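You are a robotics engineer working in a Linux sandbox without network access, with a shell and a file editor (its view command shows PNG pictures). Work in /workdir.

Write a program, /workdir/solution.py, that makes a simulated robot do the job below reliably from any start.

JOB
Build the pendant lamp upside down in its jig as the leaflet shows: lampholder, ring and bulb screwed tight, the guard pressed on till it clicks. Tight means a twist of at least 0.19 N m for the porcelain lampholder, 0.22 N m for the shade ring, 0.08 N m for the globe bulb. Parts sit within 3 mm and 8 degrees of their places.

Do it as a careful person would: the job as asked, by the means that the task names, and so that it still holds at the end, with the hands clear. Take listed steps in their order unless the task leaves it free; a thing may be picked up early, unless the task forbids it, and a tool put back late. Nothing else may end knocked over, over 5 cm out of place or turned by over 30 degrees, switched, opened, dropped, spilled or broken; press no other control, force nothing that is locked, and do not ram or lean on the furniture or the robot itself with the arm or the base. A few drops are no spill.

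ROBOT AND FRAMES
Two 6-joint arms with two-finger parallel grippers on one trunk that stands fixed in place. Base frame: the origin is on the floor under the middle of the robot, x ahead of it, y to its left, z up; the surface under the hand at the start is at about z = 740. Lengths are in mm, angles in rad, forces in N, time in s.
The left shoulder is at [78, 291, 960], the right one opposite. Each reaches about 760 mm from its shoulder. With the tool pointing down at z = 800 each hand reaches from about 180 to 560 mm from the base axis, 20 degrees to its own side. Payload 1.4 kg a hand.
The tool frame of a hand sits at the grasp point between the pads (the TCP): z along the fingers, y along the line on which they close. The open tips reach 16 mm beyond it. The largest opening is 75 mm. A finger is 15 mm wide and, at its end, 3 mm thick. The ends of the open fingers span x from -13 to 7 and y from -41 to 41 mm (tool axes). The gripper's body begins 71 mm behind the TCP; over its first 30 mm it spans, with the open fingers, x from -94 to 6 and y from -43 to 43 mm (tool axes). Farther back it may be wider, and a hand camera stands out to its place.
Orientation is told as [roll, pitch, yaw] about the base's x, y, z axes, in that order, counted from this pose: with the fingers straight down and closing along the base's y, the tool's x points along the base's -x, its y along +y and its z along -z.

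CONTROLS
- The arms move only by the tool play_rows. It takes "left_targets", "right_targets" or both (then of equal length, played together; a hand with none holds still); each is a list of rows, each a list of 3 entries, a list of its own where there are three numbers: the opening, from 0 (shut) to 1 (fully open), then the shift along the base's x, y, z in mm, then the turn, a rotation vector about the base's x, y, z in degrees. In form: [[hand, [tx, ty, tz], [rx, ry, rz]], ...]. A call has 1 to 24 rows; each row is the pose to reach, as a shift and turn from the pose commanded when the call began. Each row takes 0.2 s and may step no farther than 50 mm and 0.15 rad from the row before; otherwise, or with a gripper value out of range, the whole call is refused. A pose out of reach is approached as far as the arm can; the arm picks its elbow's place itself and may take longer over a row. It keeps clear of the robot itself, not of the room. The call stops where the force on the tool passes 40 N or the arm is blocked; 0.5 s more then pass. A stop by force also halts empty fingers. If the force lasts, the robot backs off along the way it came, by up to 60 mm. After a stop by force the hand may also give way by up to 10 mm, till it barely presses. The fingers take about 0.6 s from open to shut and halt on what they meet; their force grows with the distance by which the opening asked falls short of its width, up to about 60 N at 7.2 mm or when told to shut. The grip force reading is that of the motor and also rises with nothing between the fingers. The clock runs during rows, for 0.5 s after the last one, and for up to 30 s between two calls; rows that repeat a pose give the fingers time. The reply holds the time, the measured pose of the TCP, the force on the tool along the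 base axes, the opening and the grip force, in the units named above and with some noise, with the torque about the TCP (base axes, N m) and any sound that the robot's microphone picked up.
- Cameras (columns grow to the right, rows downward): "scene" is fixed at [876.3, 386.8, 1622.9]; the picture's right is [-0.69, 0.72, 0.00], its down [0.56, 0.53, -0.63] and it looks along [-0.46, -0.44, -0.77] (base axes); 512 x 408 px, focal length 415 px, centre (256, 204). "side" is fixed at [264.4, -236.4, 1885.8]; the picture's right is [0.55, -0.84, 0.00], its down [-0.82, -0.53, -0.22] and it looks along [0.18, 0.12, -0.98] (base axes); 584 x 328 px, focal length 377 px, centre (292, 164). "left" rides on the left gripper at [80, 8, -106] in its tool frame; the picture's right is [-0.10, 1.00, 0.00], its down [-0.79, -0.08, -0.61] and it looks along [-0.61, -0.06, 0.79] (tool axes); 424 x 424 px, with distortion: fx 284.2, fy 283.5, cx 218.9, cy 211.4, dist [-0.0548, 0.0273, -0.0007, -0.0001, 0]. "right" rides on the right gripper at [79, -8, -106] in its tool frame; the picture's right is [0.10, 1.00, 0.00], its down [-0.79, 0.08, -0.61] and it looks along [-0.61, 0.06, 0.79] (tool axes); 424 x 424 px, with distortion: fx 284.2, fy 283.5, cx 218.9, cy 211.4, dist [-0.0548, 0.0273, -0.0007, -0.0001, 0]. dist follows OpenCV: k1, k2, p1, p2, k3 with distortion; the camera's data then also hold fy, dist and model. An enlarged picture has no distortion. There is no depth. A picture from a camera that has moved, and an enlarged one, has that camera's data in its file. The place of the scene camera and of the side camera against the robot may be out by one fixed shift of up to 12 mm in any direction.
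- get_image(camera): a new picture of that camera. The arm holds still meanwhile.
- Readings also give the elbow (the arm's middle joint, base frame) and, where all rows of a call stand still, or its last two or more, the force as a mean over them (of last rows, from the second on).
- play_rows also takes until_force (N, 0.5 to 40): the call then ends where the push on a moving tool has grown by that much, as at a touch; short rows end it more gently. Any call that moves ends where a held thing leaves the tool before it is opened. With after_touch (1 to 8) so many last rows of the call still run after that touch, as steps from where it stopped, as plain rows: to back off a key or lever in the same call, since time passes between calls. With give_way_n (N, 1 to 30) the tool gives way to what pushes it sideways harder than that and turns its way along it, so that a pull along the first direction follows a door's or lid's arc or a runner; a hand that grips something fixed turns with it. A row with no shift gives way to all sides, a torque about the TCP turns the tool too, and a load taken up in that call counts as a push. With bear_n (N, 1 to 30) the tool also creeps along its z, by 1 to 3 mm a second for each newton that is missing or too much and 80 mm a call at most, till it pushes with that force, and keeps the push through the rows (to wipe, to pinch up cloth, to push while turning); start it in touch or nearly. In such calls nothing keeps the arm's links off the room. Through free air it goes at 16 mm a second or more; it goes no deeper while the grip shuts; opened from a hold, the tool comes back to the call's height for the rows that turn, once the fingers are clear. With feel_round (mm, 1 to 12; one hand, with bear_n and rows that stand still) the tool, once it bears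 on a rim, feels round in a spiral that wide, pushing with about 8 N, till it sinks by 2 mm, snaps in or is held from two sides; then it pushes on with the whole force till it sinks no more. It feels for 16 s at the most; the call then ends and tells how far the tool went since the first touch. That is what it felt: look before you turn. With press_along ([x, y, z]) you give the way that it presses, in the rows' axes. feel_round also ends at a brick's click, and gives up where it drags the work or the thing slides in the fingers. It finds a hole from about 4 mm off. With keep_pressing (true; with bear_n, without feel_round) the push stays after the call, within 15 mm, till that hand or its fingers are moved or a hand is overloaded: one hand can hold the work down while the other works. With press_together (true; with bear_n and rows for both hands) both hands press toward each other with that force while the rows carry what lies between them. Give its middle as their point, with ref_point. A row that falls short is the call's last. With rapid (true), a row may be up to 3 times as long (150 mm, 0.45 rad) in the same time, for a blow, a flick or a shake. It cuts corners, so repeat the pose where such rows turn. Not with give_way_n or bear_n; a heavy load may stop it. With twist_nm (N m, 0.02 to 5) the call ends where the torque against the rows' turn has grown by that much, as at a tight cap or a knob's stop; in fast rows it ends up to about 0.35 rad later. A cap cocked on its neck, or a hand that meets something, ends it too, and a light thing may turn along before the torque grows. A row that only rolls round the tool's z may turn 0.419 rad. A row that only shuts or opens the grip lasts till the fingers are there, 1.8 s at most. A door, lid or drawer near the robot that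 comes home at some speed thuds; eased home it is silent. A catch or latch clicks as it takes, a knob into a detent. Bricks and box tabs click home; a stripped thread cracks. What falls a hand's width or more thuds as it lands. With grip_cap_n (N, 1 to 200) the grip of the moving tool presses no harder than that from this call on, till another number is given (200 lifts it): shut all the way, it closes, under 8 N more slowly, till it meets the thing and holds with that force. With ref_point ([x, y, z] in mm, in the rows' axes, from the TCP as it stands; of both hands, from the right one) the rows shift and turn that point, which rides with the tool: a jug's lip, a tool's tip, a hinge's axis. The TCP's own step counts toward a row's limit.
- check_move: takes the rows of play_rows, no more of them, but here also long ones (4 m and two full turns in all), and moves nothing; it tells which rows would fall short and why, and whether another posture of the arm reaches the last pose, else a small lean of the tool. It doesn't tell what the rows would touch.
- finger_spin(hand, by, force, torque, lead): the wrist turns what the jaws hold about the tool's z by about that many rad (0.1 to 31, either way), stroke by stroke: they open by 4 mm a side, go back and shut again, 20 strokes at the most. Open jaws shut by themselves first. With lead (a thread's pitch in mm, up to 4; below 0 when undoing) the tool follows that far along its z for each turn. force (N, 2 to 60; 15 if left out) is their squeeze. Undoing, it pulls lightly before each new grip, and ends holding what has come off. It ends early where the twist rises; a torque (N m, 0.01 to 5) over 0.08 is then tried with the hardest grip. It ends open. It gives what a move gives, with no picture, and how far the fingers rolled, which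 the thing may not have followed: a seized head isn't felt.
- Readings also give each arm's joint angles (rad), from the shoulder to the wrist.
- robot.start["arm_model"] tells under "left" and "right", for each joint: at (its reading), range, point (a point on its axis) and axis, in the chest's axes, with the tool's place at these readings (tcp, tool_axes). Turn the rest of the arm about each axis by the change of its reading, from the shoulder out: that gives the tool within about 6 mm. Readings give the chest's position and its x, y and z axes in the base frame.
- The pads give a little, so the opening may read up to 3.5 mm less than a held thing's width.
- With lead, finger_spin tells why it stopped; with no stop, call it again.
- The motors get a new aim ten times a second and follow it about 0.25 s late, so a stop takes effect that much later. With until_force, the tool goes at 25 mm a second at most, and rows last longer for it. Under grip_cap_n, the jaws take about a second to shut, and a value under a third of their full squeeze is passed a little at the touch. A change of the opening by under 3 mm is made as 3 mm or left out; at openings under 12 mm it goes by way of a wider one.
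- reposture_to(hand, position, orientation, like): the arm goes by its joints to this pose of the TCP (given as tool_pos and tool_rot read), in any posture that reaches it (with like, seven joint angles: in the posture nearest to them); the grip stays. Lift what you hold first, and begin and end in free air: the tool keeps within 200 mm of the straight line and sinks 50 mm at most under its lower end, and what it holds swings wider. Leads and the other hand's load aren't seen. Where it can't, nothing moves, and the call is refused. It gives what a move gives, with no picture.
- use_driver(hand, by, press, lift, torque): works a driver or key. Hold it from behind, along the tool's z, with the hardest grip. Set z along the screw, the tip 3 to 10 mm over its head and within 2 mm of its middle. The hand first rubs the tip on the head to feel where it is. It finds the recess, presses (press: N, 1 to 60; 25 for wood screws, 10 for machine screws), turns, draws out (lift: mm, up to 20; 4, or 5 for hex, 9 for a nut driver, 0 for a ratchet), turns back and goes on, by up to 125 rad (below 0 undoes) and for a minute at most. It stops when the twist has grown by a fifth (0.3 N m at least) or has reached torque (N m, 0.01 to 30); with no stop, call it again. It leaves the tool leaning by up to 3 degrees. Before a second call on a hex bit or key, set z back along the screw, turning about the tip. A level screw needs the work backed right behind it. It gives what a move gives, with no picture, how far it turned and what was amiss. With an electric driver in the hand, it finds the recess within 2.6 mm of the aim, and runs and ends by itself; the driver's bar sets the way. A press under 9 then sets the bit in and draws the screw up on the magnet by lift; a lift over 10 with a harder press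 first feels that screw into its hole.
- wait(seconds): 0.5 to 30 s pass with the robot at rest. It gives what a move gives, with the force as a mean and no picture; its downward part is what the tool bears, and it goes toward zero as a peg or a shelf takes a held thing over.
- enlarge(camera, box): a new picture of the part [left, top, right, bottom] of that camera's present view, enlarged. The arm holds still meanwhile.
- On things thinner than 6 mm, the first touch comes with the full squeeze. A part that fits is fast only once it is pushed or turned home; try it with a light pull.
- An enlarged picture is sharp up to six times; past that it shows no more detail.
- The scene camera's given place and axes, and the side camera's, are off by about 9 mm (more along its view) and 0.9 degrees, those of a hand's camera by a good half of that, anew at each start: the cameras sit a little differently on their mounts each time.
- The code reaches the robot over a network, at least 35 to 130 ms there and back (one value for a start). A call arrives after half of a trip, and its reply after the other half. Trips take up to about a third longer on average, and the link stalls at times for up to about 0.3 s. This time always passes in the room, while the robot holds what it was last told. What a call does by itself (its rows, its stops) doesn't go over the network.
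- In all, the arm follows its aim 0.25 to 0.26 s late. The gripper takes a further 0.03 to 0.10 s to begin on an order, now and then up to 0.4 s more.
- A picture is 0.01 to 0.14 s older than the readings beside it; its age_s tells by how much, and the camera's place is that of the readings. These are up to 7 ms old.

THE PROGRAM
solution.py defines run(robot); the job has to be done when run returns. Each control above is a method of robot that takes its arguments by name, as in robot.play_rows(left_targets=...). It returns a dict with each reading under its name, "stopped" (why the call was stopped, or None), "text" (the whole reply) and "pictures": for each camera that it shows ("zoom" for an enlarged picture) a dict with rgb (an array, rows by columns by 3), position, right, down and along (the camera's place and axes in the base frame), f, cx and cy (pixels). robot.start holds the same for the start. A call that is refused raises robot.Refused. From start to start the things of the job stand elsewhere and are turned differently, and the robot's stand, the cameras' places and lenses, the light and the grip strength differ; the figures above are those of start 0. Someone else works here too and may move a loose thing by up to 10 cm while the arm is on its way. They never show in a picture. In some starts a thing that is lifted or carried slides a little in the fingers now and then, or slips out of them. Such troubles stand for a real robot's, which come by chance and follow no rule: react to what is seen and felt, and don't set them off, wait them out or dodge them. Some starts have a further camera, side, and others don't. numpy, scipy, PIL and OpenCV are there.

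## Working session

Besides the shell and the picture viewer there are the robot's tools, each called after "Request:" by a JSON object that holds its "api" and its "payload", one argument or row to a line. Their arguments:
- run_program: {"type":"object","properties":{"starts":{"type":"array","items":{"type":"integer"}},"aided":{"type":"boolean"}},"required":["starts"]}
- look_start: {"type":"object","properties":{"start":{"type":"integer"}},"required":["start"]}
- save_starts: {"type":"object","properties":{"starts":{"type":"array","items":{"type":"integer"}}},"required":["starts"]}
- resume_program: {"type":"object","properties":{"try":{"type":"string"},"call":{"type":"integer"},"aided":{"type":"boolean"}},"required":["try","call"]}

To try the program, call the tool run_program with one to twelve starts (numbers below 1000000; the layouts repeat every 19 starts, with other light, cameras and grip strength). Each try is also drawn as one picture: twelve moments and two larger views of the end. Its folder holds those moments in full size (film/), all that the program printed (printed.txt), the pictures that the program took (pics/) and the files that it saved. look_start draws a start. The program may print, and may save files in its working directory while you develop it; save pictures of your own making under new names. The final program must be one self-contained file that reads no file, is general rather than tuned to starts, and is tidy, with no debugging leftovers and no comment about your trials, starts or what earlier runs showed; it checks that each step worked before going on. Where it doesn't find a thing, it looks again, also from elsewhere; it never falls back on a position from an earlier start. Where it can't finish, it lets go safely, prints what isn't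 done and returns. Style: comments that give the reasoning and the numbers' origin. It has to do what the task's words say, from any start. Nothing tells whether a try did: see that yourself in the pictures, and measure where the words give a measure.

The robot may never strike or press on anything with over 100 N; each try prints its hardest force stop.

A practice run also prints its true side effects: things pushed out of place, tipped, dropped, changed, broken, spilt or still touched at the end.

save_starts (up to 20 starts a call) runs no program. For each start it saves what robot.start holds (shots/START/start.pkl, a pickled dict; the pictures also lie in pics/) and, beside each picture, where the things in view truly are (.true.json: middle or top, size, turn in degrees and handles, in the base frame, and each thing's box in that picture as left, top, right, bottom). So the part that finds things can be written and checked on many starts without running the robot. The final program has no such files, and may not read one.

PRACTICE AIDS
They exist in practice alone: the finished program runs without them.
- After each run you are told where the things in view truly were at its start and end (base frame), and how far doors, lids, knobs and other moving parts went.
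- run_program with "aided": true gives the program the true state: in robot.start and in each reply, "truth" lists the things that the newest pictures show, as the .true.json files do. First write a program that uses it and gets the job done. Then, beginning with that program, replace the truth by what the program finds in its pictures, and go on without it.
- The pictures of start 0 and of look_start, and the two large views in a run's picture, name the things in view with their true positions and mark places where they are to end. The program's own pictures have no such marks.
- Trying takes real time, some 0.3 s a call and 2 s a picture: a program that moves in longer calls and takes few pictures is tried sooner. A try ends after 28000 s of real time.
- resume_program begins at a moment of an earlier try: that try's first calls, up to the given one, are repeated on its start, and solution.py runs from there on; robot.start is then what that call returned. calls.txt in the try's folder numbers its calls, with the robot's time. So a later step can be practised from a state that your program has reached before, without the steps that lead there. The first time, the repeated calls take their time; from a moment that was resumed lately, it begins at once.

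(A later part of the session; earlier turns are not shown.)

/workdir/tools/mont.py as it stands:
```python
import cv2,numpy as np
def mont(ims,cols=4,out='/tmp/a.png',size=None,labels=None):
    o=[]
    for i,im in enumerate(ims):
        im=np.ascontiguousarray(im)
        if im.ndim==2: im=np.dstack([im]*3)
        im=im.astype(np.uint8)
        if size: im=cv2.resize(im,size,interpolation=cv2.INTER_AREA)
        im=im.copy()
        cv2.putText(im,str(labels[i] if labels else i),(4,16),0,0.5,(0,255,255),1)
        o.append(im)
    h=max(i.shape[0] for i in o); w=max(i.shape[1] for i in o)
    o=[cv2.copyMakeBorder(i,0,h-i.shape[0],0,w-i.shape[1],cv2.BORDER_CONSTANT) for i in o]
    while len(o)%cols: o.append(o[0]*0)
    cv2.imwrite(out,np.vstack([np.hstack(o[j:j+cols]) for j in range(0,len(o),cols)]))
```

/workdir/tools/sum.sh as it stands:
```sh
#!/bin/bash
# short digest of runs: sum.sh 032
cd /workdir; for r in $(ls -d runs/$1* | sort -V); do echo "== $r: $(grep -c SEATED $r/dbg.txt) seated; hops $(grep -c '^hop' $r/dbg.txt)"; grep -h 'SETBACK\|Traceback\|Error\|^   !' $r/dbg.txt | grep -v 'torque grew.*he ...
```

Request:
{"api": "run_program", "payload": {
  "starts": [41,42,46,47,48,49]
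}}

```text
start 41: the program ran to its end; ended at 1562 s after 694 calls; force stops 0; side effects: none; picture: runs/036_start41/film.png
truly, at the start (base frame, mm): socket cup middle [406.0, -269.0, 767.0], turned 9.0 degrees; shade gasket middle [490.0, -384.0, 744.0], turned 46.0 degrees; dome shade middle [652.0, 38.0, 777.0], turned -85.0 degrees; shade gasket middle [382.0, -182.0, 744.0], turned -74.0 degrees; porcelain lampholder middle [465.0, 210.0, 769.0], turned -125.0 degrees; shade ring middle [383.0, -561.0, 747.0], turned -110.0 degrees; globe bulb middle [541.0, -125.0, 759.0], turned 83.0 degrees; wire guard middle [564.0, -568.0, 771.0], turned -1.0 degrees; parts block middle [405.0, -20.0, 755.0], turned -90.0 degrees
truly, at the end (base frame, mm): socket cup middle [560.0, -270.0, 792.0], turned 85.0 degrees; shade gasket middle [560.0, -270.0, 831.0], turned 38.0 degrees; dome shade middle [561.0, -271.0, 873.0], turned -43.0 degrees; shade gasket middle [562.0, -263.0, 860.0], turned -65.0 degrees; porcelain lampholder middle [560.0, -270.0, 835.0], turned 149.0 degrees; shade ring middle [383.0, -561.0, 747.0], turned -110.0 degrees; globe bulb middle [541.0, -125.0, 759.0], turned 83.0 degrees; wire guard middle [564.0, -568.0, 771.0], turned -1.0 degrees; oak floor sample middle [400.0, 770.0, 748.0], turned -98.0 degrees
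truly, parts that move: brown mailer right inner wall turns from 90 (shut) to 0 (open) degrees: 0 at the start, 0 to 0 on the way, 0 at the end
Setback: the cup has shifted too far in the fingers.
Setback: the gasket has slipped out of the fingers.
Setback: the gasket doesn't sit on the lamp as it should.
Setback: the gasket isn't to be seen.
Setback: the gasket isn't to be seen.
Setback: the gasket isn't to be seen.
Setback: the gasket isn't to be seen.
Setback: the gasket isn't to be seen.
Giving up: the gasket couldn't be fitted. Not done: gasket, ring, bulb, guard

start 42: the program ran to its end; ended at 1508 s after 643 calls; force stops 0; side effects: none; picture: runs/036_start42/film.png
truly, at the start (base frame, mm): socket cup middle [430.0, -299.0, 770.0], turned 46.0 degrees; shade gasket middle [660.0, -181.0, 744.0], turned 22.0 degrees; dome shade middle [600.0, -7.0, 777.0], turned 7.0 degrees; shade gasket middle [547.0, -388.0, 744.0], turned 55.0 degrees; porcelain lampholder middle [388.0, 275.0, 769.0], turned 16.0 degrees; shade ring middle [415.0, -627.0, 747.0], turned -102.0 degrees; globe bulb middle [452.0, -209.0, 759.0], turned -161.0 degrees; wire guard middle [617.0, -574.0, 771.0], turned -73.0 degrees; parts block middle [405.0, -20.0, 755.0], turned -90.0 degrees
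truly, at the end (base frame, mm): socket cup middle [560.0, -270.0, 792.0], turned 30.0 degrees; shade gasket middle [560.0, -271.0, 842.0], turned -14.0 degrees; dome shade middle [559.0, -270.0, 873.0], turned 11.0 degrees; shade gasket middle [560.0, -271.0, 831.0], turned 56.0 degrees; porcelain lampholder middle [560.0, -270.0, 835.0], turned -102.0 degrees; shade ring middle [560.0, -270.0, 853.0], turned -105.0 degrees; globe bulb middle [560.0, -270.0, 883.0], turned 153.0 degrees; wire guard middle [559.0, -270.0, 934.0], turned -70.0 degrees; oak floor sample middle [400.0, 770.0, 748.0], turned -98.0 degrees
Setback: the gasket has shifted too far in the fingers.
Setback: the gasket has shifted too far in the fingers.
Setback: the gasket has shifted too far in the fingers.
Setback: the gasket has shifted too far in the fingers.
Setback: the guard has shifted too far in the fingers.
The lamp is built.

start 46: the program ran to its end; ended at 1274 s after 535 calls; force stops 0; side effects: none; picture: runs/036_start46/film.png
truly, at the start (base frame, mm): socket cup middle [378.0, 128.0, 770.0], turned -60.0 degrees; shade gasket middle [389.0, -434.0, 744.0], turned -63.0 degrees; dome shade middle [624.0, -96.0, 777.0], turned -106.0 degrees; shade gasket middle [391.0, -341.0, 744.0], turned -140.0 degrees; porcelain lampholder middle [432.0, 228.0, 769.0], turned -165.0 degrees; shade ring middle [399.0, -579.0, 747.0], turned -92.0 degrees; globe bulb middle [367.0, -184.0, 759.0], turned 98.0 degrees; wire guard middle [592.0, -605.0, 771.0], turned -23.0 degrees; parts block middle [405.0, -20.0, 755.0], turned -90.0 degrees
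truly, at the end (base frame, mm): socket cup middle [560.0, -270.0, 792.0], turned 151.0 degrees; shade gasket middle [560.0, -269.0, 842.0], turned -63.0 degrees; dome shade middle [560.0, -270.0, 873.0], turned -107.0 degrees; shade gasket middle [560.0, -271.0, 831.0], turned -136.0 degrees; porcelain lampholder middle [560.0, -270.0, 835.0], turned 86.0 degrees; shade ring middle [560.0, -270.0, 853.0], turned -100.0 degrees; globe bulb middle [560.0, -270.0, 883.0], turned 136.0 degrees; wire guard middle [560.0, -270.0, 934.0], turned -18.0 degrees; oak floor sample middle [400.0, 770.0, 748.0], turned -98.0 degrees
The lamp is built.

start 47: the program ran to its end; ended at 1348 s after 557 calls; force stops 0; side effects: none; picture: runs/036_start47/film.png
truly, at the start (base frame, mm): socket cup middle [412.0, 139.0, 770.0], turned -174.0 degrees; shade gasket middle [686.0, -288.0, 744.0], turned -94.0 degrees; dome shade middle [564.0, -16.0, 777.0], turned -4.0 degrees; shade gasket middle [404.0, -478.0, 744.0], turned -120.0 degrees; porcelain lampholder middle [501.0, 237.0, 769.0], turned -49.0 degrees; shade ring middle [417.0, -637.0, 747.0], turned -109.0 degrees; globe bulb middle [409.0, -265.0, 759.0], turned 104.0 degrees; wire guard middle [633.0, -531.0, 771.0], turned 88.0 degrees; parts block middle [405.0, -20.0, 755.0], turned -90.0 degrees
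truly, at the end (base frame, mm): socket cup middle [560.0, -270.0, 792.0], turned 89.0 degrees; shade gasket middle [560.0, -270.0, 831.0], turned -123.0 degrees; dome shade middle [559.0, -270.0, 873.0], turned -65.0 degrees; shade gasket middle [560.0, -269.0, 842.0], turned -121.0 degrees; porcelain lampholder middle [560.0, -270.0, 835.0], turned -128.0 degrees; shade ring middle [560.0, -270.0, 853.0], turned -111.0 degrees; globe bulb middle [560.0, -270.0, 883.0], turned 167.0 degrees; wire guard middle [559.0, -270.0, 934.0], turned 91.0 degrees; oak floor sample middle [400.0, 770.0, 748.0], turned -98.0 degrees
Setback: the gasket has shifted too far in the fingers.
The lamp is built.

start 48: the program ran to its end; ended at 1332 s after 563 calls; force stops 0; side effects: none; picture: runs/036_start48/film.png
truly, at the start (base frame, mm): socket cup middle [402.0, -207.0, 770.0], turned 44.0 degrees; shade gasket middle [335.0, -264.0, 744.0], turned -72.0 degrees; dome shade middle [594.0, 83.0, 777.0], turned -19.0 degrees; shade gasket middle [347.0, -403.0, 744.0], turned -127.0 degrees; porcelain lampholder middle [329.0, 190.0, 769.0], turned 6.0 degrees; shade ring middle [359.0, -625.0, 747.0], turned -92.0 degrees; globe bulb middle [624.0, -147.0, 759.0], turned 136.0 degrees; wire guard middle [552.0, -409.0, 771.0], turned -122.0 degrees; parts block middle [355.0, 30.0, 755.0], turned -90.0 degrees
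truly, at the end (base frame, mm): socket cup middle [510.0, -220.0, 792.0], turned 25.0 degrees; shade gasket middle [509.0, -220.0, 831.0], turned -87.0 degrees; dome shade middle [511.0, -219.0, 873.0], turned 23.0 degrees; shade gasket middle [510.0, -220.0, 842.0], turned -129.0 degrees; porcelain lampholder middle [510.0, -220.0, 835.0], turned -148.0 degrees; shade ring middle [510.0, -220.0, 853.0], turned -106.0 degrees; globe bulb middle [510.0, -220.0, 883.0], turned 138.0 degrees; wire guard middle [511.0, -219.0, 934.0], turned -121.0 degrees; oak floor sample middle [350.0, 820.0, 748.0], turned -98.0 degrees
The lamp is built.

start 49: the program ran to its end; ended at 1306 s after 540 calls; force stops 0; side effects: none; picture: runs/036_start49/film.png
truly, at the start (base frame, mm): socket cup middle [360.0, -223.0, 770.0], turned -165.0 degrees; shade gasket middle [430.0, -334.0, 744.0], turned -151.0 degrees; dome shade middle [612.0, -83.0, 777.0], turned -91.0 degrees; shade gasket middle [403.0, -487.0, 744.0], turned -76.0 degrees; porcelain lampholder middle [439.0, 158.0, 769.0], turned -115.0 degrees; shade ring middle [382.0, -659.0, 747.0], turned -67.0 degrees; globe bulb middle [438.0, -259.0, 759.0], turned 165.0 degrees; wire guard middle [592.0, -525.0, 771.0], turned -75.0 degrees; parts block middle [405.0, -20.0, 755.0], turned -90.0 degrees
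truly, at the end (base frame, mm): socket cup middle [560.0, -270.0, 792.0], turned 150.0 degrees; shade gasket middle [560.0, -270.0, 831.0], turned 174.0 degrees; dome shade middle [560.0, -271.0, 873.0], turned -110.0 degrees; shade gasket middle [560.0, -270.0, 842.0], turned -45.0 degrees; porcelain lampholder middle [560.0, -270.0, 835.0], turned 144.0 degrees; shade ring middle [560.0, -270.0, 853.0], turned -71.0 degrees; globe bulb middle [560.0, -270.0, 883.0], turned 133.0 degrees; wire guard middle [560.0, -271.0, 934.0], turned -71.0 degrees; oak floor sample middle [400.0, 770.0, 748.0], turned -98.0 degrees
The lamp is built.
```

```bash
cd /workdir; tools/sum.sh 036; grep -n -v '^fit\|^h[0-9]\|^[0-9]*d t' runs/036_start41/dbg.txt | cut -c1-190 | tail -75
```

```text
== runs/036_start41: 4 seated; hops 8
      1 SETBACK the cup has shifted too far in the fingers
      1    ! right stopped: stopped in row 7 (right hand): the held thing left the tool; the commanded pose is now the measured one | heard: None F [-0.2  0.7 -0.3] M [-0.  0. -0
      1 SETBACK the gasket has slipped out of the fingers
      1 SETBACK the gasket doesn't sit on the lamp as it should
      5 SETBACK the gasket isn't to be seen
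== runs/036_start42: 8 seated; hops 14
      4 SETBACK the gasket has shifted too far in the fingers
      1 SETBACK the guard has shifted too far in the fingers
== runs/036_start46: 8 seated; hops 9
== runs/036_start47: 8 seated; hops 10
      1 SETBACK the gasket has shifted too far in the fingers
== runs/036_start48: 8 seated; hops 10
== runs/036_start49: 8 seated; hops 9
149:grip lampholder 39.0 59.1
152:grip lampholder 39.0 59.0
155:grip lampholder 39.0 58.9
158:grip lampholder 39.0 59.4
161:grip lampholder 38.7 58.2
164:grip lampholder 39.0 58.5
167:grip lampholder 38.7 59.0
170:grip lampholder 38.5 58.8
171:   ! right stopped: stopped in row 9 (right hand): the torque grew by the amount asked; the commanded pose is now the measured one | heard: None F [-6.7  1.1 -1.6] M [ 0.1 -0.1  0. ] w 3
173:grip lampholder 39.3 58.6
174:   ! right stopped: stopped in row 3 (right hand): the torque grew by the amount asked; the commanded pose is now the measured one | heard: None F [-4.7  0.5 -2.1] M [ 0.1 -0.1  0. ] w 3
177:on lamp lampholder True [ 0.8 -1.1  1.2] [-0.4 -0.6 57.3]
178:SEATED lampholder [ 0.8 -1.1  1.2] [-0.4 -0.6 57.3]
179:CHECKPOINT 2_built after call 315
180:hop gasket right 0 18 pick 0.92 cost 1.12 None
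183:grip gasket 7.3 13.6
185:hold gasket [-3.9 -0.7  0.8] [ 0.5 -0.2 57.3]
186:bring 0.7640913483362711
188:hold gasket [-0.  -0.1  0.1] [-0.1  0.1 57.3]
190:sight lampholder [0.1 0.4 1. ]
192:hold gasket [-0.   0.   0.1] [ 0.1 -0.1 57.3]
196:hold gasket [ 0.1  0.  -0.2] [-0.   0.1 57.3]
197:lowered [-0.2 -0.1  0.5] [-0.3  0.1 57.3]
198:CHECKPOINT 2_on after call 336
200:on lamp gasket True [1.  0.2 1. ] [-0.4 -0.1 57.3]
201:SEATED gasket [1.  0.2 1. ] [-0.4 -0.1 57.3]
202:CHECKPOINT 3_built after call 337
203:hop shade right 0 30 pick 0.05 cost 2.52 None
206:grip shade 3.9 59.0
208:hold shade [-0.9 -0.2  3. ] [ 0.8 -0.2 57.3]
209:bring 0.9964498623133604
211:hold shade [-1.7 -1.7  3. ] [-0.9  0.7 57.3]
213:sight lampholder [0. 0. 0.]
215:hold shade [-0.7  0.2  0.3] [-0.3  0.3 57.3]
223:hold shade [ 0.8  0.4 -0.5] [ 0.1 -0.2 57.3]
224:lowered [-0.5 -0.   1.2] [ 0.3 -0.2 57.3]
225:CHECKPOINT 3_on after call 363
227:on lamp shade True [ 1.9 -1.3  0.2] [ 0.  -0.1 57.3]
228:SEATED shade [ 1.9 -1.3  0.2] [ 0.  -0.1 57.3]
229:CHECKPOINT 4_built after call 364
230:hop gasket right 0 18 pick 0.92 cost 1.12 None
233:grip gasket 7.0 39.9
234:   ! right stopped: stopped in row 7 (right hand): the held thing left the tool; the commanded pose is now the measured one | heard: None F [-0.2  0.7 -0.3] M [-0.  0. -0.] w 0.3
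235:DROP gasket [ 368.8 -186.8  776.9]
236:SETBACK the gasket has slipped out of the fingers
238:hop gasket right 0 18 pick 0.92 cost 1.12 None
241:grip gasket 6.0 46.7
243:hold gasket [-2.7  0.8  0.3] [-0.5  0.3 57.3]
244:bring 0.6896242481058541
246:hold gasket [ 0.3 -0.1  0.7] [ 0.1 -0.1 57.3]
248:sight lampholder [0.2 1.1 0.8]
250:hold gasket [-0.3  0.1 -0.2] [-0.1 -0.1 57.3]
254:hold gasket [-0.4 -0.6 -0.5] [-0.1 -0.1 57.3]
255:lowered [ 0.9 -0.5  2. ] [-0.   0.3 57.3]
256:CHECKPOINT 4_on after call 401
260:on lamp gasket True [ 2.3  5.2 18.8] [ 9.1 37.5 42.4]
261:SETBACK the gasket doesn't sit on the lamp as it should
270:SETBACK the gasket isn't to be seen
280:SETBACK the gasket isn't to be seen
286:SETBACK the gasket isn't to be seen
293:SETBACK the gasket isn't to be seen
299:SETBACK the gasket isn't to be seen
300:left dq [0.  1.1 0.1 1.4 1.4 3.7] B [1.6 0.4 3.9] [ 0.6 -0.4] cam [-5.  -1.1 -0.4] [-0.1 -0.2  0.4]
301:right dq [0.1 0.8 0.3 2.5 3.  5.4] B [-1.6 -0.4  0.3] [ 0.  -0.2] cam [ 0.  -3.8 -8.4] [ 0.2 -0.2 -0. ]
302:  jig [ 547.3 -278.1  760.5] [0. 0. 1.]
303:  block [395.2 -22.8 755. ] [0. 0. 1.]
304:  leaflet [ 848.3 -351.3  880. ] [0. 0. 1.]
305:  shade [ 547.3 -278.1  873. ] [0. 0. 1.]
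306:  guard [ 546.5 -578.5  771.5] [0. 0. 1.]
307:  bulb [ 531.9 -131.8  760.2] [ 0.6 -0.7  0.2]
308:  lampholder [ 547.3 -278.1  835. ] [0. 0. 1.]
309:  ring [ 364.6 -568.3  747.5] [0. 0. 1.]
310:  gasket [ 547.3 -278.1  830.5] [0. 0. 1.]
311:  cup [ 547.3 -278.1  792. ] [0. 0. 1.]
312:residual rms [1.1 1.4 0.9 0.9 1.2 0.5] max [2.6 4.3 3.  3.3 3.6 1.4]
```

```bash
cd /workdir; sed -n 228,299p runs/036_start41/dbg.txt | cut -c1-220; cat tools/fits.py
```

```text
SEATED shade [ 1.9 -1.3  0.2] [ 0.  -0.1 57.3]
CHECKPOINT 4_built after call 364
hop gasket right 0 18 pick 0.92 cost 1.12 None
fit#89 right gasket 0.99 473 [ 369. -186.  740.] [ 0.1  0.1 57.3]
fit#90 right gasket 1.0 447 [ 368.7 -186.9  740.1] [ 0.1  0.1 57.3]
grip gasket 7.0 39.9
   ! right stopped: stopped in row 7 (right hand): the held thing left the tool; the commanded pose is now the measured one | heard: None F [-0.2  0.7 -0.3] M [-0.  0. -0.] w 0.3
DROP gasket [ 368.8 -186.8  776.9]
SETBACK the gasket has slipped out of the fingers
fit#91 right gasket 0.98 380 [ 369.3 -194.1  739.6] [-0.2  0.1 57.3]
hop gasket right 0 18 pick 0.92 cost 1.12 None
fit#92 right gasket 0.99 473 [ 370.2 -194.8  740.5] [ 0.   0.1 57.3]
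fit#93 right gasket 0.99 458 [ 369.5 -195.1  740.1] [ 0.1  0.  57.3]
grip gasket 6.0 46.7
fit#94 right gasket 1.0 368 [ 371.4 -194.7  774.4] [-0.1  0.4 57.3]
hold gasket [-2.7  0.8  0.3] [-0.5  0.3 57.3]
bring 0.6896242481058541
fit#95 right gasket 1.0 368 [ 546.5 -278.4  901.9] [ 0.3 -0.4 57.3]
hold gasket [ 0.3 -0.1  0.7] [ 0.1 -0.1 57.3]
fit#96 right lampholder 0.96 115 [ 547.8 -277.1  806.8] [-0.4  0.1 57.3]
sight lampholder [0.2 1.1 0.8]
fit#97 right gasket 1.0 368 [ 547.4 -277.2  880.7] [-0.1 -0.1 57.3]
hold gasket [-0.3  0.1 -0.2] [-0.1 -0.1 57.3]
h8 [-0.4  0.4  7.6] t 914.2 tool [ 543.  -253.1  889.7] part [ 547.1 -276.7  872.4] F [ 5.9  0.4 -0.1] Fm [5.3 0.2 0.7] M [-0.   0.   0.1] w 6.0 46.0 stop None 
h0 [0.6 0.1 1.4] t 915.5 tool [ 544.  -253.2  883.3] part [ 548.1 -277.   866.2] F [1.2 0.7 1. ] Fm [2.1 0.  1.5] M [0. 0. 0.] w 6.0 46.6 stop None 
fit#98 right gasket 1.0 366 [ 548.4 -277.5  866.8] [-0.   0.3 57.3]
hold gasket [-0.4 -0.6 -0.5] [-0.1 -0.1 57.3]
lowered [ 0.9 -0.5  2. ] [-0.   0.3 57.3]
CHECKPOINT 4_on after call 401
fit#99 right gasket 0.42 138 [ 548.6 -273.4  837.8] [-10.8 -14.3  54.4]
fit#100 right gasket 0.47 104 [ 550.4 -272.3  832. ] [19.7 -1.1 53.8]
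fit#101 right gasket 0.98 451 [ 549.6 -273.   856.8] [ 9.1 37.5 42.4]
on lamp gasket True [ 2.3  5.2 18.8] [ 9.1 37.5 42.4]
SETBACK the gasket doesn't sit on the lamp as it should
fit#102 right gasket 0.52 380 [ 550.8 -272.5  855.2] [ 0.4 26.  51.1]
fit#103 right gasket 0.38 160 [ 548.  -272.6  838.3] [15.8 10.6 54. ]
fit#104 right gasket 0.49 207 [ 553.4 -277.2  841.7] [10.1 20.6 52.5]
fit#105 right gasket 0.31 254 [ 543.6 -272.7  844.4] [ 5.7  3.1 56.9]
fit#106 right gasket 0 0
fit#107 right gasket 0 0
fit#108 right gasket 0 0
fit#109 right gasket 0 0
SETBACK the gasket isn't to be seen
fit#110 right gasket 0 0
fit#111 right gasket 0 0
fit#112 right gasket 0 0
fit#113 right gasket 0 0
fit#114 right gasket 0 0
fit#115 right gasket 0 0
fit#116 right gasket 0 0
fit#117 right gasket 0.21 154 [ 559.2 -297.3  871.7] [19.2 43.3 32.2]
fit#118 right gasket 0.42 132 [ 556.1 -293.9  868.9] [15.4 48.6 26.1]
SETBACK the gasket isn't to be seen
fit#119 right gasket 0 0
fit#120 right gasket 0 0
fit#121 right gasket 0 0
fit#122 right gasket 0 0
fit#123 right gasket 0 0
SETBACK the gasket isn't to be seen
fit#124 right gasket 0 0
fit#125 right gasket 0 0
fit#126 right gasket 0 0
fit#127 right gasket 0 0
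fit#128 right gasket 0.32 135 [ 559.4 -297.7  875.7] [12.5 41.8 37.2]
fit#129 right gasket 0.43 127 [ 554.8 -293.5  868.6] [15.8 48.  27.1]
SETBACK the gasket isn't to be seen
fit#130 right gasket 0 0
fit#131 right gasket 0 0
fit#132 right gasket 0 0
fit#133 right gasket 0 0
fit#134 left gasket 0 0
SETBACK the gasket isn't to be seen
import sys,glob,cv2; sys.path.insert(0,'/workdir/tools')
from mont import mont
d=sorted(glob.glob('/workdir/runs/%s*'%sys.argv[1].split('/')[-1]))[0]; I=[]
for a in sys.argv[2:]:
    I+=list(range(int(a.split('-')[0]),int(a.split('-')[-1])+1))
I=[i for i in I if glob.glob(f'{d}/fit{i:03d}.jpg')]
n=len(I); s=424 if n<=12 else 300
mont([cv2.imread(f'{d}/fit{i:03d}.jpg') for i in I],min(n,4 if n<=12 else 6),size=(s,s),labels=I)
```

```bash
cd /workdir; python3 tools/fits.py 036_start41 97-104 117-118
```

```text
(no output)
```

View /tmp/a.png

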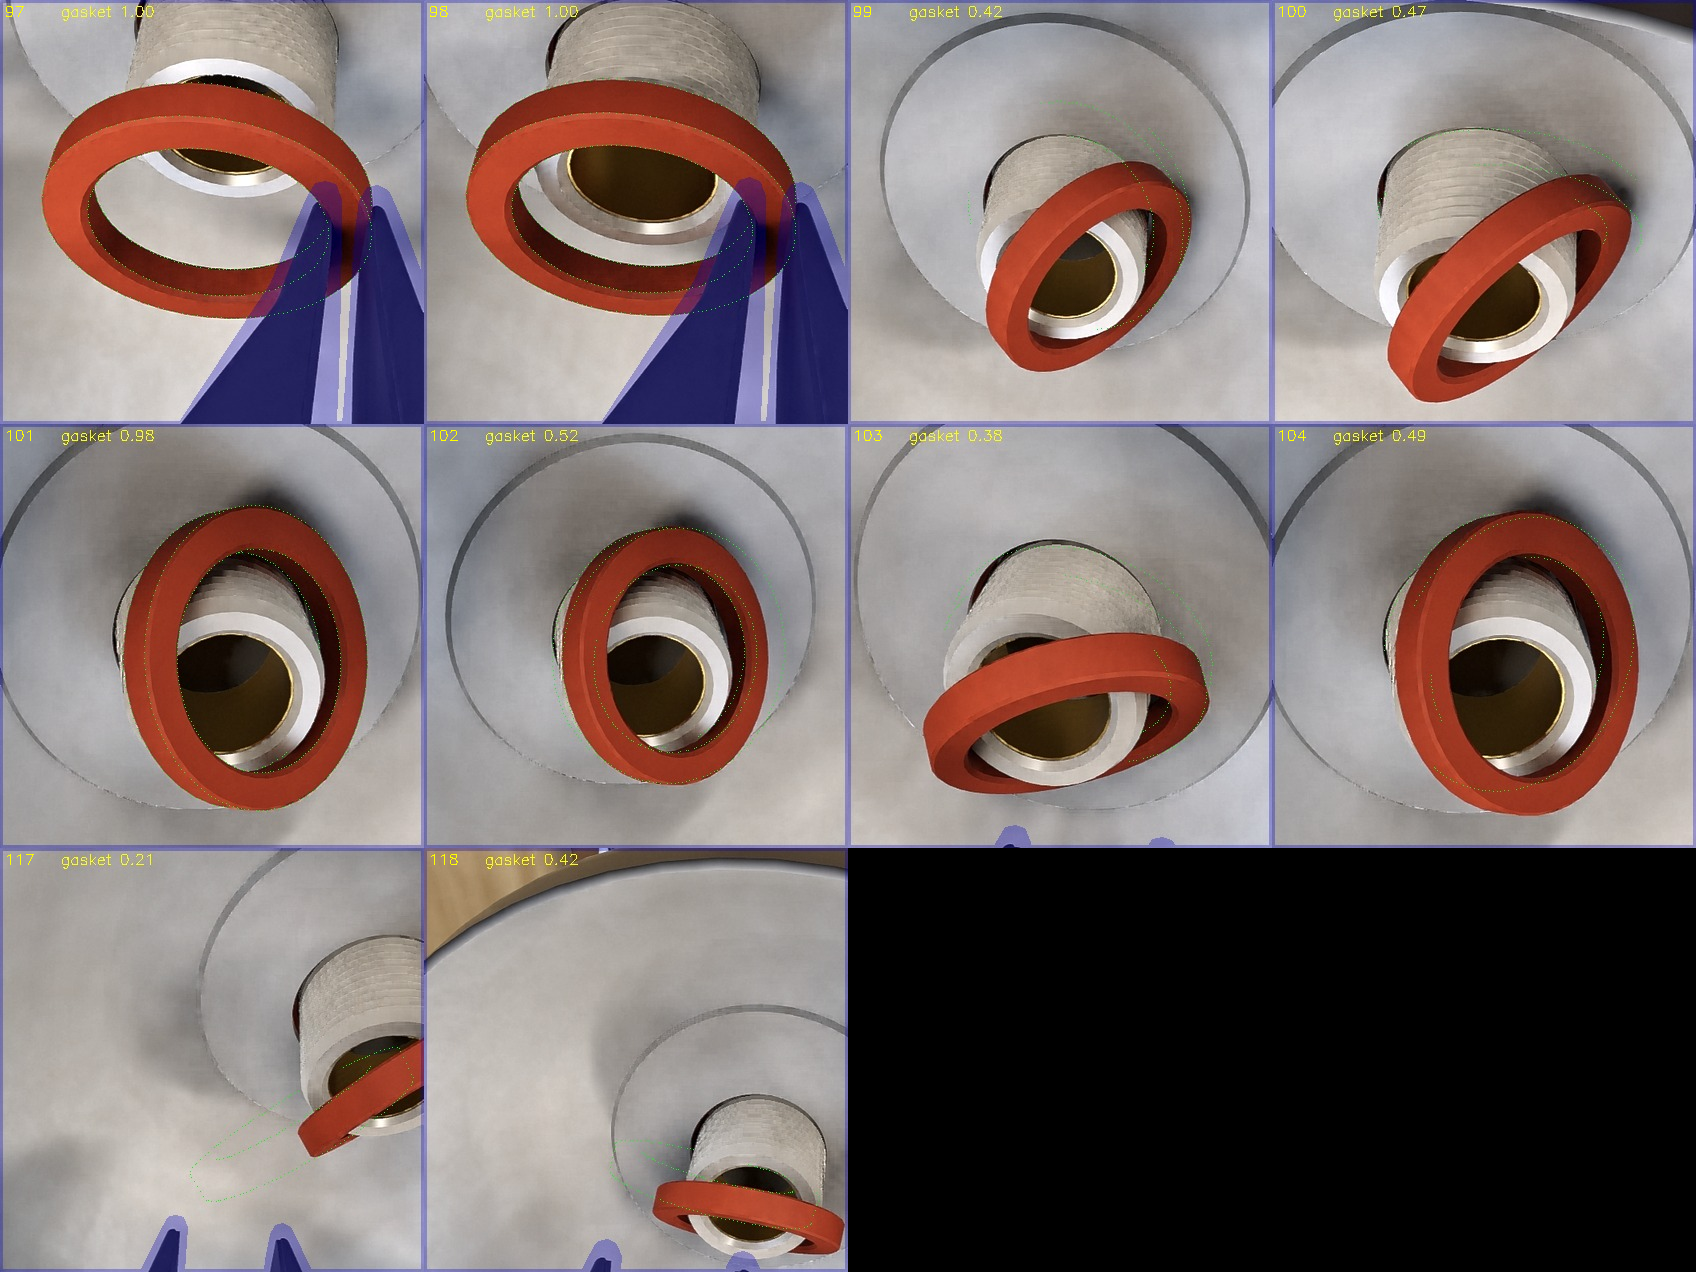

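```bash
cd /workdir; for r in runs/034* runs/036*; do echo "== $r"; grep -h 'hop gasket\|grip gasket\|^h0 .* w [5-7]\.[0-9] \|on lamp gasket\|lowered\|^hop' $r/dbg.txt | awk '/^hop/{g=($2=="gasket")} g' | grep -v '^hop.*array' | sed 's/ t [0-9.]* / /; s/ F \[.*//' | cut -c1-110 | tr '\n' '|' | sed 's/hop gasket/\nhop/g; s/on lamp gasket True/ON/g'; echo; done
```

```text
== runs/034_start0

hop right 0 18 pick 0.92 cost 1.12 None|grip gasket 5.6 12.6|h0 [ 0.2 -0.9 -0.4] tool [ 501.8 -245.   882.9] part [ 505.1 -221.9  864.7]|lowered [ 0.1 -0.8 -0.2] [ 0.2  0.3 57.3]|ON [0.8 1.3 1.2] [-0.9 -0.2 57.3]|
hop right 0 18 pick 0.92 cost 1.12 None|grip gasket 6.2 31.8|h0 [-0.4  0.1 -0. ] tool [ 500.7 -244.6  881.6] part [ 505.  -221.5  864.7]|lowered [-0.2 -0.2 -0.1] [-0.3  0.  57.3]|ON [0.5 0.8 0.4] [-0.6  0.  57.3]|
== runs/034_start1

hop right 0 18 pick 0.92 cost 1.12 None|grip gasket 7.2 7.8|h0 [-0.2 -0.3 -1.3] tool [ 550.  -292.5  881.4] part [ 553.9 -268.9  864.4]|lowered [ 0.1 -0.1 -1.2] [-0.1 -0.1 57.3]|ON [-0.4  2.4  1.5] [-1.1  0.4 57.3]|
hop right 0 18 pick 0.92 cost 1.12 None|grip gasket 5.7 7.6|h0 [0.3 0.1 1.2] tool [ 552.3 -291.6  884.7] part [ 554.7 -267.6  866.9]|lowered [0.5 0.5 0.9] [-0.2 -0.2 57.3]|ON [-0.2  1.2  0.5] [-0.8 -0.2 57.3]|
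== runs/034_start2

hop right 0 10 pick 1.00 cost 1.05 None|grip gasket 5.4 11.2|
hop right 0 10 pick 1.00 cost 1.05 None|grip gasket 7.6 8.1|h0 [ 0.7 -0.1 -0. ] tool [ 445.2 -388.3  883.3] part [ 448.6 -412.5  866. ]|lowered [ 0.7  0.1 -0. ] [-0.1  0.1 57.3]|ON [ 0.2  0.9 26.6] [ -6.  -14.2  55.2]|ON [ 1.2 -1.5  0.6] [-0.4  0.1 57.3]|
hop right 0 10 pick 1.00 cost 1.05 None|grip gasket 7.6 17.7|h0 [ 0.1 -0.8  1.3] tool [ 446.4 -435.4  883.5] part [ 449.1 -411.6  866.8]|lowered [-0.1 -0.6  1.2] [ 0.3 -0.1 57.3]|ON [-0.  -0.1  1.7] [-0.4  0.1 57.3]|
== runs/034_start5

hop right 0 10 pick 1.00 cost 1.10 None|grip gasket 7.2 22.2|h0 [-0.4 -0.4  0.1] tool [ 455.  -360.7  881.8] part [ 458.2 -336.3  865.1]|lowered [-0.1 -0.7  0.2] [ 0.3  0.3 57.3]|ON [-0.3 -1.2  1.4] [ 0.8  3.  57.2]|
hop right 0 10 pick 1.00 cost 1.10 None|grip gasket 7.0 32.8|h0 [ 0.   0.2 -0.5] tool [ 456.7 -360.2  880.8] part [ 458.8 -336.1  864. ]|lowered [ 0.1  0.2 -0.4] [-0.   0.  57.3]|ON [-0.1 -1.2  0.6] [-0.6 -0.5 57.3]|
== runs/034_start6

hop right 0 30 pick 0.60 cost 1.39 None|grip gasket 6.6 43.7|h0 [-0.2 -0.3  1.7] tool [ 559.5 -191.9  883.6] part [ 562.6 -168.1  866.5]|lowered [-0.2 -0.1  1.7] [ 0.1  0.  57.3]|ON [-0.6  0.4  0.6] [-0.3 -0.  57.3]|
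hop right 0 30 pick 0.60 cost 1.39 None|grip gasket 6.1 12.3|h0 [0.1 0.4 1.5] tool [ 559.  -189.8  881.3] part [ 563.2 -166.5  865.9]|lowered [0.6 0.6 1.3] [ 0.1 -0.2 57.3]|ON [0.5 1.4 0. ] [-0.5 -0.1 57.3]|
== runs/034_start7

hop right 0 10 pick 1.00 cost 1.05 None|grip gasket 7.0 6.9|h0 [ 0.2 -0.4  0.4] tool [ 407.3 -403.8  883. ] part [ 407.4 -379.2  865.3]|lowered [ 0.4 -0.5  0.4] [-0.1 -0.3 57.3]|ON [ 1.6 -1.   1. ] [-0.7  1.4 57.3]|
hop right 0 10 pick 1.00 cost 1.05 None|grip gasket 7.3 38.3|h0 [-1.   0.7 -0.4] tool [ 405.6 -402.9  882.3] part [ 406.5 -378.2  864.7]|lowered [-1.2  0.3 -0.6] [ 0.2  0.2 57.3]|ON [ 1.6 -1.2 17.6] [-12.6   4.2  55.7]|ON [ 2.2 -0.8  0.1] [ 0.2 -0.6 57.3]|
== runs/036_start41

hop right 0 18 pick 0.92 cost 1.12 None|grip gasket 7.3 13.6|h0 [ 0.  -0.1  0.3] tool [ 542.2 -301.6  882.4] part [ 547.3 -277.8  865.3]|lowered [-0.2 -0.1  0.5] [-0.3  0.1 57.3]|ON [1.  0.2 1. ] [-0.4 -0.1 57.3]|
hop right 0 18 pick 0.92 cost 1.12 None|grip gasket 7.0 39.9|
hop right 0 18 pick 0.92 cost 1.12 None|grip gasket 6.0 46.7|h0 [0.6 0.1 1.4] tool [ 544.  -253.2  883.3] part [ 548.1 -277.   866.2]|lowered [ 0.9 -0.5  2. ] [-0.   0.3 57.3]|ON [ 2.3  5.2 18.8] [ 9.1 37.5 42.4]|
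== runs/036_start42

hop right 0 18 pick 0.92 cost 1.12 None|grip gasket 7.1 11.1|h0 [ 0.2 -0.1 -0.8] tool [ 550.3 -291.2  881.7] part [ 554.3 -268.   864.9]|lowered [ 0.2 -0.3 -0.8] [-0.  -0.  57.3]|ON [-0.1 -1.2  1.7] [-0.4 -0.2 57.3]|grip gasket 7.1 11.7|grip gasket 7.5 12.1|grip gasket 6.1 7.5|grip gasket 6.5 33.5|grip gasket 5.4 11.6|
hop right 0 18 pick 0.92 cost 1.12 None|grip gasket 7.1 12.2|h0 [ 0.  -1.2 -1.3] tool [ 549.9 -289.7  879.9] part [ 554.4 -266.7  863.9]|lowered [-0.3 -1.1 -1.5] [ 0.2 -0.4 57.3]|ON [0.6 0.6 1. ] [-0.1 -0.4 57.3]|
== runs/036_start46

hop right 0 18 pick 0.92 cost 1.12 None|grip gasket 6.8 10.3|h0 [ 0.5 -0.6  1.9] tool [ 552.8 -308.8  886. ] part [ 555.6 -285.3  868.8]|lowered [ 0.7 -0.6  2.3] [-0.   0.1 57.3]|ON [-1.1 -1.6  2.4] [-0.4 -0.7 57.3]|ON [ 0.3 -1.7  1.5] [-0.1  0.1 57.3]|
hop right 0 18 pick 0.92 cost 1.12 None|grip gasket 7.3 29.4|h0 [ 0.7 -0.1  2.3] tool [ 552.8 -305.2  885. ] part [ 556.4 -282.4  868.3]|lowered [0.6 0.2 2.5] [-0.2 -0.1 57.3]|ON [-0.3  1.6  1.7] [-0.5 -0.1 57.3]|
== runs/036_start47
grip gasket 5.8 10.8|
hop right 0 30 pick 0.15 cost 2.05 None|grip gasket 7.2 33.9|h0 [ 0.1 -0.7  0.3] tool [ 554.9 -256.5  879.9] part [ 559.7 -279.7  865.4]|lowered [-0.1 -0.4  0.5] [ 0.1 -0.2 57.3]|ON [0.3 0.7 0.9] [-0.3  0.3 57.3]|
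hop right 0 18 pick 0.92 cost 1.12 None|grip gasket 6.6 19.8|h0 [ 0.3 -0.3 -1.1] tool [ 559.5 -302.6  882.6] part [ 560.7 -277.1  864.2]|lowered [ 0.6 -0.3 -1.1] [-0.1  0.  57.3]|ON [1.4 1.  1. ] [-0.5  0.2 57.3]|
== runs/036_start48

hop right 0 18 pick 0.92 cost 1.12 None|grip gasket 5.4 12.0|h0 [-0.5 -0.9 -0. ] tool [ 507.6 -245.8  883.3] part [ 509.5 -221.5  865.3]|lowered [-0.7 -0.9  0.2] [ 0.1 -0.2 57.3]|ON [ 0.2  0.3 30.1] [-16.1  -4.   54.8]|ON [ 0.5  0.8 29. ] [-7.7 12.2 55.4]|ON [-0.   1.3  0.8] [-0.1 -0.1 57.3]|
hop right 0 18 pick 0.92 cost 1.12 None|grip gasket 6.8 34.9|h0 [-0.2  0.1 -2.3] tool [ 508.1 -244.5  879.4] part [ 510.1 -220.4  862.7]|lowered [ 0.2  0.1 -2.2] [-0.4  0.  57.3]|ON [0.8 1.9 0.7] [-0.7 -0.2 57.3]|
== runs/036_start49

hop right 0 18 pick 0.92 cost 1.25 None|grip gasket 7.9 8.0|h0 [-0.8 -0.1 -1.4] tool [ 553.8 -241.5  881.9] part [ 565.3 -263.2  864.3]|lowered [-0.7 -0.1 -1.3] [-0.1  0.  57.3]|ON [ 0.4 -0.4  2. ] [-0.7 -0.1 57.3]|
hop right 0 18 pick 0.92 cost 1.25 None|grip gasket 6.6 26.9|h0 [ 0.1 -0.   0.3] tool [ 555.3 -242.7  882.6] part [ 566.8 -264.2  866.1]|lowered [ 0.1 -0.3  0.5] [-0.2  0.1 57.3]|ON [ 1.4  0.1 17.4] [ -6.3 -11.7  55.7]|ON [1.3 1.6 1.5] [-0.5  0.4 57.3]|
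```

```bash
cd /workdir; for r in runs/036_start41 runs/036_start42 runs/036_start47; do echo == $r; grep -B7 'SETBACK.*shifted' $r/dbg.txt | grep -v '^fit' | cut -c1-170; done
```

```text
== runs/036_start41
h7 [ 5.4 -2.9 15.1] t 349.2 tool [ 546.1 -279.1  818. ] part [ 550.9 -279.9  777.5] F [-9.6  0.2  7.9] Fm [-9.9  0.3  9.3] M [ 0.   0.4 -0.1] w 52.5 39.4 stop None 
hold cup [-0.2 -0.1 -0.6] [ 7.1 -0.3 56.9]
lowered [ 0.  -1.7 15.1] [ 4.7 -1.4 57.1]
hold cup [-0.2  0.1  0.1] [-0.1 -0.  57.3]
bring 0.0
SETBACK the cup has shifted too far in the fingers
== runs/036_start42
hop gasket right 0 30 pick 0.51 cost 3.03 (array([ 390., -165.,  740.]), array([0., 0., 1.]))
grip gasket 7.1 11.7
hold gasket [-1.4 -0.9 -0.3] [-0.1 -0.2 57.3]
bring 0.0
SETBACK the gasket has shifted too far in the fingers
--
hop gasket right 0 40 pick 0.40 cost 3.31 (array([ 480., -105.,  740.]), array([0., 0., 1.]))
grip gasket 7.5 12.1
hold gasket [-0.  -1.8 -2.8] [-0.  -0.6 57.3]
bring 0.0
SETBACK the gasket has shifted too far in the fingers
--
hop gasket right 0 40 pick 0.40 cost 3.32 (array([495., -90., 740.]), array([0., 0., 1.]))
grip gasket 6.1 7.5
hold gasket [ 0.1  0.4 -1.9] [ 0.2  0.3 57.3]
bring 0.0
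SETBACK the gasket has shifted too far in the fingers
--
hop gasket right 0 50 pick 0.28 cost 3.65 (array([495., -90., 740.]), array([0., 0., 1.]))
grip gasket 6.5 33.5
hold gasket [ 4.5  1.7 -8.2] [ 0.5  0.9 57.3]
bring 0.0
SETBACK the gasket has shifted too far in the fingers
--
hop guard right 0 40 pick 0.59 cost 1.50 None
grip guard 24.8 56.2
hold guard [-2.5 -1.  -2. ] [-0.3  0.  57.3]
bring 0.0
SETBACK the guard has shifted too far in the fingers
== runs/036_start47
hop gasket right 0 40 pick 0.40 cost 3.35 (array([ 540., -420.,  740.]), array([0., 0., 1.]))
grip gasket 5.8 10.8
hold gasket [ 0.4  0.1 -1.5] [ 0.1 -0.3 57.3]
bring 0.0
SETBACK the gasket has shifted too far in the fingers
```

```bash
cd /workdir; cat tools/off.py tools/ed.py; sed -n '/^hop cup/,/SEATED cup/p' runs/036_start41/dbg.txt | cut -c1-200; ls exp
```

```text
# offline: load a checkpoint without a robot
exec(open('/workdir/tools/dev.py').read())
QUIET=[True]
def debug(what,*a):
    if not QUIET[0] and what not in('fit','adjust','checkpoint','state','play'): print(what,*a)
register()
def load(path):
    job=pickle.load(open(path,'rb'))
    job.__dict__.setdefault('shunned', {}); job.__dict__.setdefault('chance', np.random.default_rng(0))
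    for t in job.things:
        if t.kind in SHAPES: t.shape, t.bulk = SHAPES[t.kind], BULK[t.kind]
    job.__dict__.setdefault('in_work', None); job.mark_table()
    return job
def sub(p,a,b):
    s=open(p).read(); assert s.count(a)==1,(p,a[:60],s.count(a)); open(p,'w').write(s.replace(a,b))
def between(p,a,b,new):
    s=open(p).read(); assert s.count(a)==1,(p,a[:60],s.count(a)); i=s.index(a); j=s.index(b,i) if b else len(s); open(p,'w').write(s[:i]+new+s[j:])
hop cup right 0 60 pick 0.82 cost 1.20 None
fit#30 right cup 0.94 264 [ 386.4 -245.   768.5] [  7.7 -56.8  -0.5]
fit#31 right cup 0.94 267 [ 386.1 -243.8  768.7] [  8.  -56.7  -0.5]
grip cup 52.8 41.3
fit#32 right cup 0.91 216 [ 387.7 -244.5  800.9] [  7.9 -56.7  -0. ]
hold cup [-0.1  1.3 -0.4] [-0.3 -0.1 57.3]
bring 0.9979878303286439
fit#33 right cup 0.89 218 [ 546.8 -279.4  816.2] [ 0.7  0.2 57.3]
hold cup [-0.8 -1.5  1. ] [ 0.1  0.1 57.3]
hexagon [ 0.9 10.8  0.9 10.9  0.9 11.   0.9 11.1  0.6 57.1  0.9 10.7]
fit#34 right jig 0.85 211 [ 546.3 -276.8  740.3] [-0.3  0.1 57.3]
sight jig [-1.2  1.4  0.3]
fit#35 right cup 0.91 220 [ 546.9 -276.9  798. ] [ 0.3  0.2 57.3]
hold cup [-0.6  0.1  0.6] [ 0.1  0.1 57.3]
h28 [-0.   0.5 27.7] t 328.9 tool [ 541.9 -275.6  831.4] part [ 546.  -276.2  790. ] F [0.  0.4 1.1] Fm [ 0.6 -0.5  1.5] M [0. 0. 0.] w 52.8 41.0 stop None 
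h21 [-0.2 -0.1 20.1] t 330.3 tool [ 541.8 -276.1  823.9] part [ 545.8 -276.8  782.4] F [ 0.7  0.6 -0.9] Fm [ 0.5 -0.1 -0.5] M [-0.1 -0.   0. ] w 52.8 40.5 stop None 
h14 [ 0.1 -0.3 15.5] t 331.6 tool [ 541.8 -276.2  819.3] part [ 546.1 -277.   777.8] F [-3.1 -0.7  3.7] Fm [-2.4 -0.6  4.4] M [-0.   0.2  0.1] w 52.8 41.5 stop None 
h7 [ 6.8 -2.3 15.3] t 333.0 tool [ 547.5 -277.7  818.9] part [ 552.8 -279.   777.6] F [-9.  -0.2  9.4] Fm [-8.7 -0.3  8.4] M [0.  0.3 0. ] w 52.8 40.7 stop None 
fit#36 right cup 0.95 158 [ 546.2 -278.4  778. ] [ 6.7  0.1 56.9]
hold cup [-0.4  0.2 -0.7] [ 8.4  1.1 56.7]
lowered [ 0.2 -1.7 15.7] [ 6.7  0.1 56.9]
fit#37 right cup 0.93 185 [ 539.5 -277.1  807.8] [ 8.6  0.  56.7]
hold cup [ 0.1 -0.1 -0.1] [-0.1  0.  57.3]
bring 0.9803899481469877
fit#38 right cup 0.95 185 [ 547.2 -277.1  818.7] [ 0.6 -0.9 57.3]
hold cup [-0.2 -0.7 -0.1] [ 0.1 -0.  57.3]
hexagon [ 0.7 20.6  0.7 20.8  0.7 21.   0.7 21.2  0.5  4.8  0.5  8.9]
fit#39 right jig 0.95 209 [ 545.9 -277.1  740.5] [-0.5  0.2 57.3]
sight jig [-1.7  1.1  0.5]
fit#40 right cup 0.9 187 [ 546.1 -276.8  796.8] [-0.   0.3 57.3]
hold cup [-0.   0.7 -0.1] [-0.1  0.  57.3]
h28 [-0.4  0.5 29.1] t 345.1 tool [ 541.8 -276.2  832.2] part [ 545.1 -276.5  791.6] F [-1.  -0.4  0.4] Fm [ 0.2 -0.4  1.3] M [0. 0. 0.] w 52.8 41.1 stop None 
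h21 [-0.2  1.  19.9] t 346.4 tool [ 542.  -275.5  823. ] part [ 545.3 -276.   782.4] F [-1.4 -0.8  0.7] Fm [-3.  -0.6  1.4] M [0. 0. 0.] w 52.8 41.1 stop None 
h14 [ 0.2 -0.7 15.4] t 347.8 tool [ 542.3 -277.2  818.5] part [ 545.7 -277.8  777.9] F [-3.9  0.3  3.3] Fm [-4.4 -0.4  4.8] M [0.  0.2 0.1] w 52.8 40.7 stop None 
h7 [ 5.4 -2.9 15.1] t 349.2 tool [ 546.1 -279.1  818. ] part [ 550.9 -279.9  777.5] F [-9.6  0.2  7.9] Fm [-9.9  0.3  9.3] M [ 0.   0.4 -0.1] w 52.5 39.4 stop None 
fit#41 right cup 0.96 154 [ 545.6 -278.7  777.6] [ 4.8 -1.4 57.1]
hold cup [-0.2 -0.1 -0.6] [ 7.1 -0.3 56.9]
lowered [ 0.  -1.7 15.1] [ 4.7 -1.4 57.1]
fit#42 right cup 0.93 190 [ 540.4 -276.8  807. ] [ 6.9 -1.4 56.9]
hold cup [-0.2  0.1  0.1] [-0.1 -0.  57.3]
bring 0.0
SETBACK the cup has shifted too far in the fingers
bring 0.0
fit#43 right cup 0 0
fit#44 right cup 0 0
fit#45 right cup 0 0
fit#46 right cup 0 0
fit#47 right cup 0.48 145 [630.2 -19.1 741.2] [-38.2  30.8  29.5]
fit#48 right cup 0 0
fit#49 right cup 0.62 205 [ 747.6 -267.7  764.5] [ -0.1 -57.3   1.5]
fit#50 right cup 0.86 188 [ 747.7 -347.3  766.3] [-1.5 57.3  0.3]
hop cup right 1 -90 pick 0.00 cost 5.85 (array([ 425., -337.,  767.]), array([-0.7, -0.8,  0. ]))
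fit#51 right cup 0.96 408 [ 743.9 -349.2  768.8] [-1.2 57.3 -0.3]
fit#52 right cup 0.95 401 [ 743.5 -346.7  767.6] [-1.4 57.3 -0.3]
grip cup 24.2 40.5
fit#53 right cup 0.97 386 [ 743.5 -347.2  795.9] [-2.  57.3  0.3]
hold cup [-0.6  1.3  1.4] [ 1.   0.2 57.3]
bring 0.9999773872113198
fit#54 right cup 0.96 377 [ 428.8 -336.6  804.2] [-37.9 -43.   -0.4]
hold cup [-0.2 -2.1 -0.8] [ 0.   0.  57.3]
set down [ 0.3  0.2 -0.3] [0.2 0.5 3.6]
hop cup right 0 60 pick 0.73 cost 1.25 None
fit#55 right cup 0.89 260 [ 425.3 -337.   768.9] [-37.8 -43.1  -0.2]
fit#56 right cup 0.88 260 [ 424.9 -335.8  768.8] [-37.6 -43.2  -0. ]
grip cup 53.3 42.1
fit#57 right cup 0.84 217 [ 424.4 -337.   801.1] [-37.2 -43.6   1.1]
hold cup [ 0.1  0.8 -0.5] [-1.   0.9 57.3]
bring 0.9845823947050556
fit#58 right cup 0.91 227 [ 545.1 -278.4  814. ] [-0.5 -0.  57.3]
hold cup [ 4.6 -1.   0.8] [-1.5  0.3 57.3]
hexagon [ 0.3 52.2  0.3 21.5  0.7 37.3  0.8 38.2  0.8 39.5  0.8 40.9]
fit#59 right jig 0.92 212 [ 546.2 -276.   740. ] [-0.2  0.2 57.3]
sight jig [-1.2  2.3 -0. ]
fit#60 right cup 0.91 226 [ 546.2 -275.5  796.9] [-0.   0.2 57.3]
hold cup [0.4 0.7 0.1] [-0.  -0.  57.3]
h28 [-0.8 -0.4 27.5] t 520.0 tool [ 544.9 -276.7  836.1] part [ 545.2 -276.3  789.5] F [-0.2  0.3 -0.3] Fm [0.9 0.2 0.5] M [ 0.  0. -0.] w 53.0 39.6 stop None 
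h21 [-0.  -0.4 20.9] t 521.3 tool [ 545.7 -276.7  829.6] part [ 546.  -276.3  782.9] F [-1.1  0.5 -0.1] Fm [-0.8  0.1  1.2] M [-0.  0. -0.] w 53.0 39.5 stop None 
h14 [ 0.4 -0.4 15.4] t 522.7 tool [ 546.  -276.9  824. ] part [ 546.4 -276.2  777.4] F [-1.  -0.7  1.7] Fm [-2.2 -0.3  2.8] M [0.  0.1 0. ] w 53.0 39.6 stop None 
h7 [-0.5 -0.   6.1] t 524.0 tool [ 545.3 -276.6  814.8] part [ 545.5 -275.9  768.1] F [-0.2 -0.3  0.1] Fm [-0.3  0.   0.9] M [-0.1  0.1  0. ] w 53.0 39.9 stop None 
h0 [-0.6  0.5  0.1] t 525.4 tool [ 545.4 -275.9  808.7] part [ 545.4 -275.4  762.1] F [-2.7 -0.9  0.3] Fm [-3.1 -0.8  0.5] M [-0. -0. -0.] w 53.0 39.6 stop None 
fit#61 right cup 0.97 170 [ 545.1 -275.6  761.9] [ 0.3 -0.  57.3]
hold cup [ 0.1 -0.4  0.1] [ 0.  -0.  57.3]
lowered [-0.9  0.3 -0.1] [ 0.3 -0.  57.3]
CHECKPOINT 0_on after call 221
fit#62 right cup 0.95 297 [ 546.4 -275.5  761.9] [ 0.   0.  57.3]
on lamp cup True [-0.9  2.6 -0.1] [ 0.   0.  57.3]
SEATED cup [-0.9  2.6 -0.1] [ 0.   0.  57.3]
drop.py
e1.py
e10.py
e11.py
e12.py
e13.py
e2.py
e3.py
e4.py
e5.py
e6.py
e7.py
e8.py
e9.py
full.py
look.py
shapes.py
survey.py
turn.py
```

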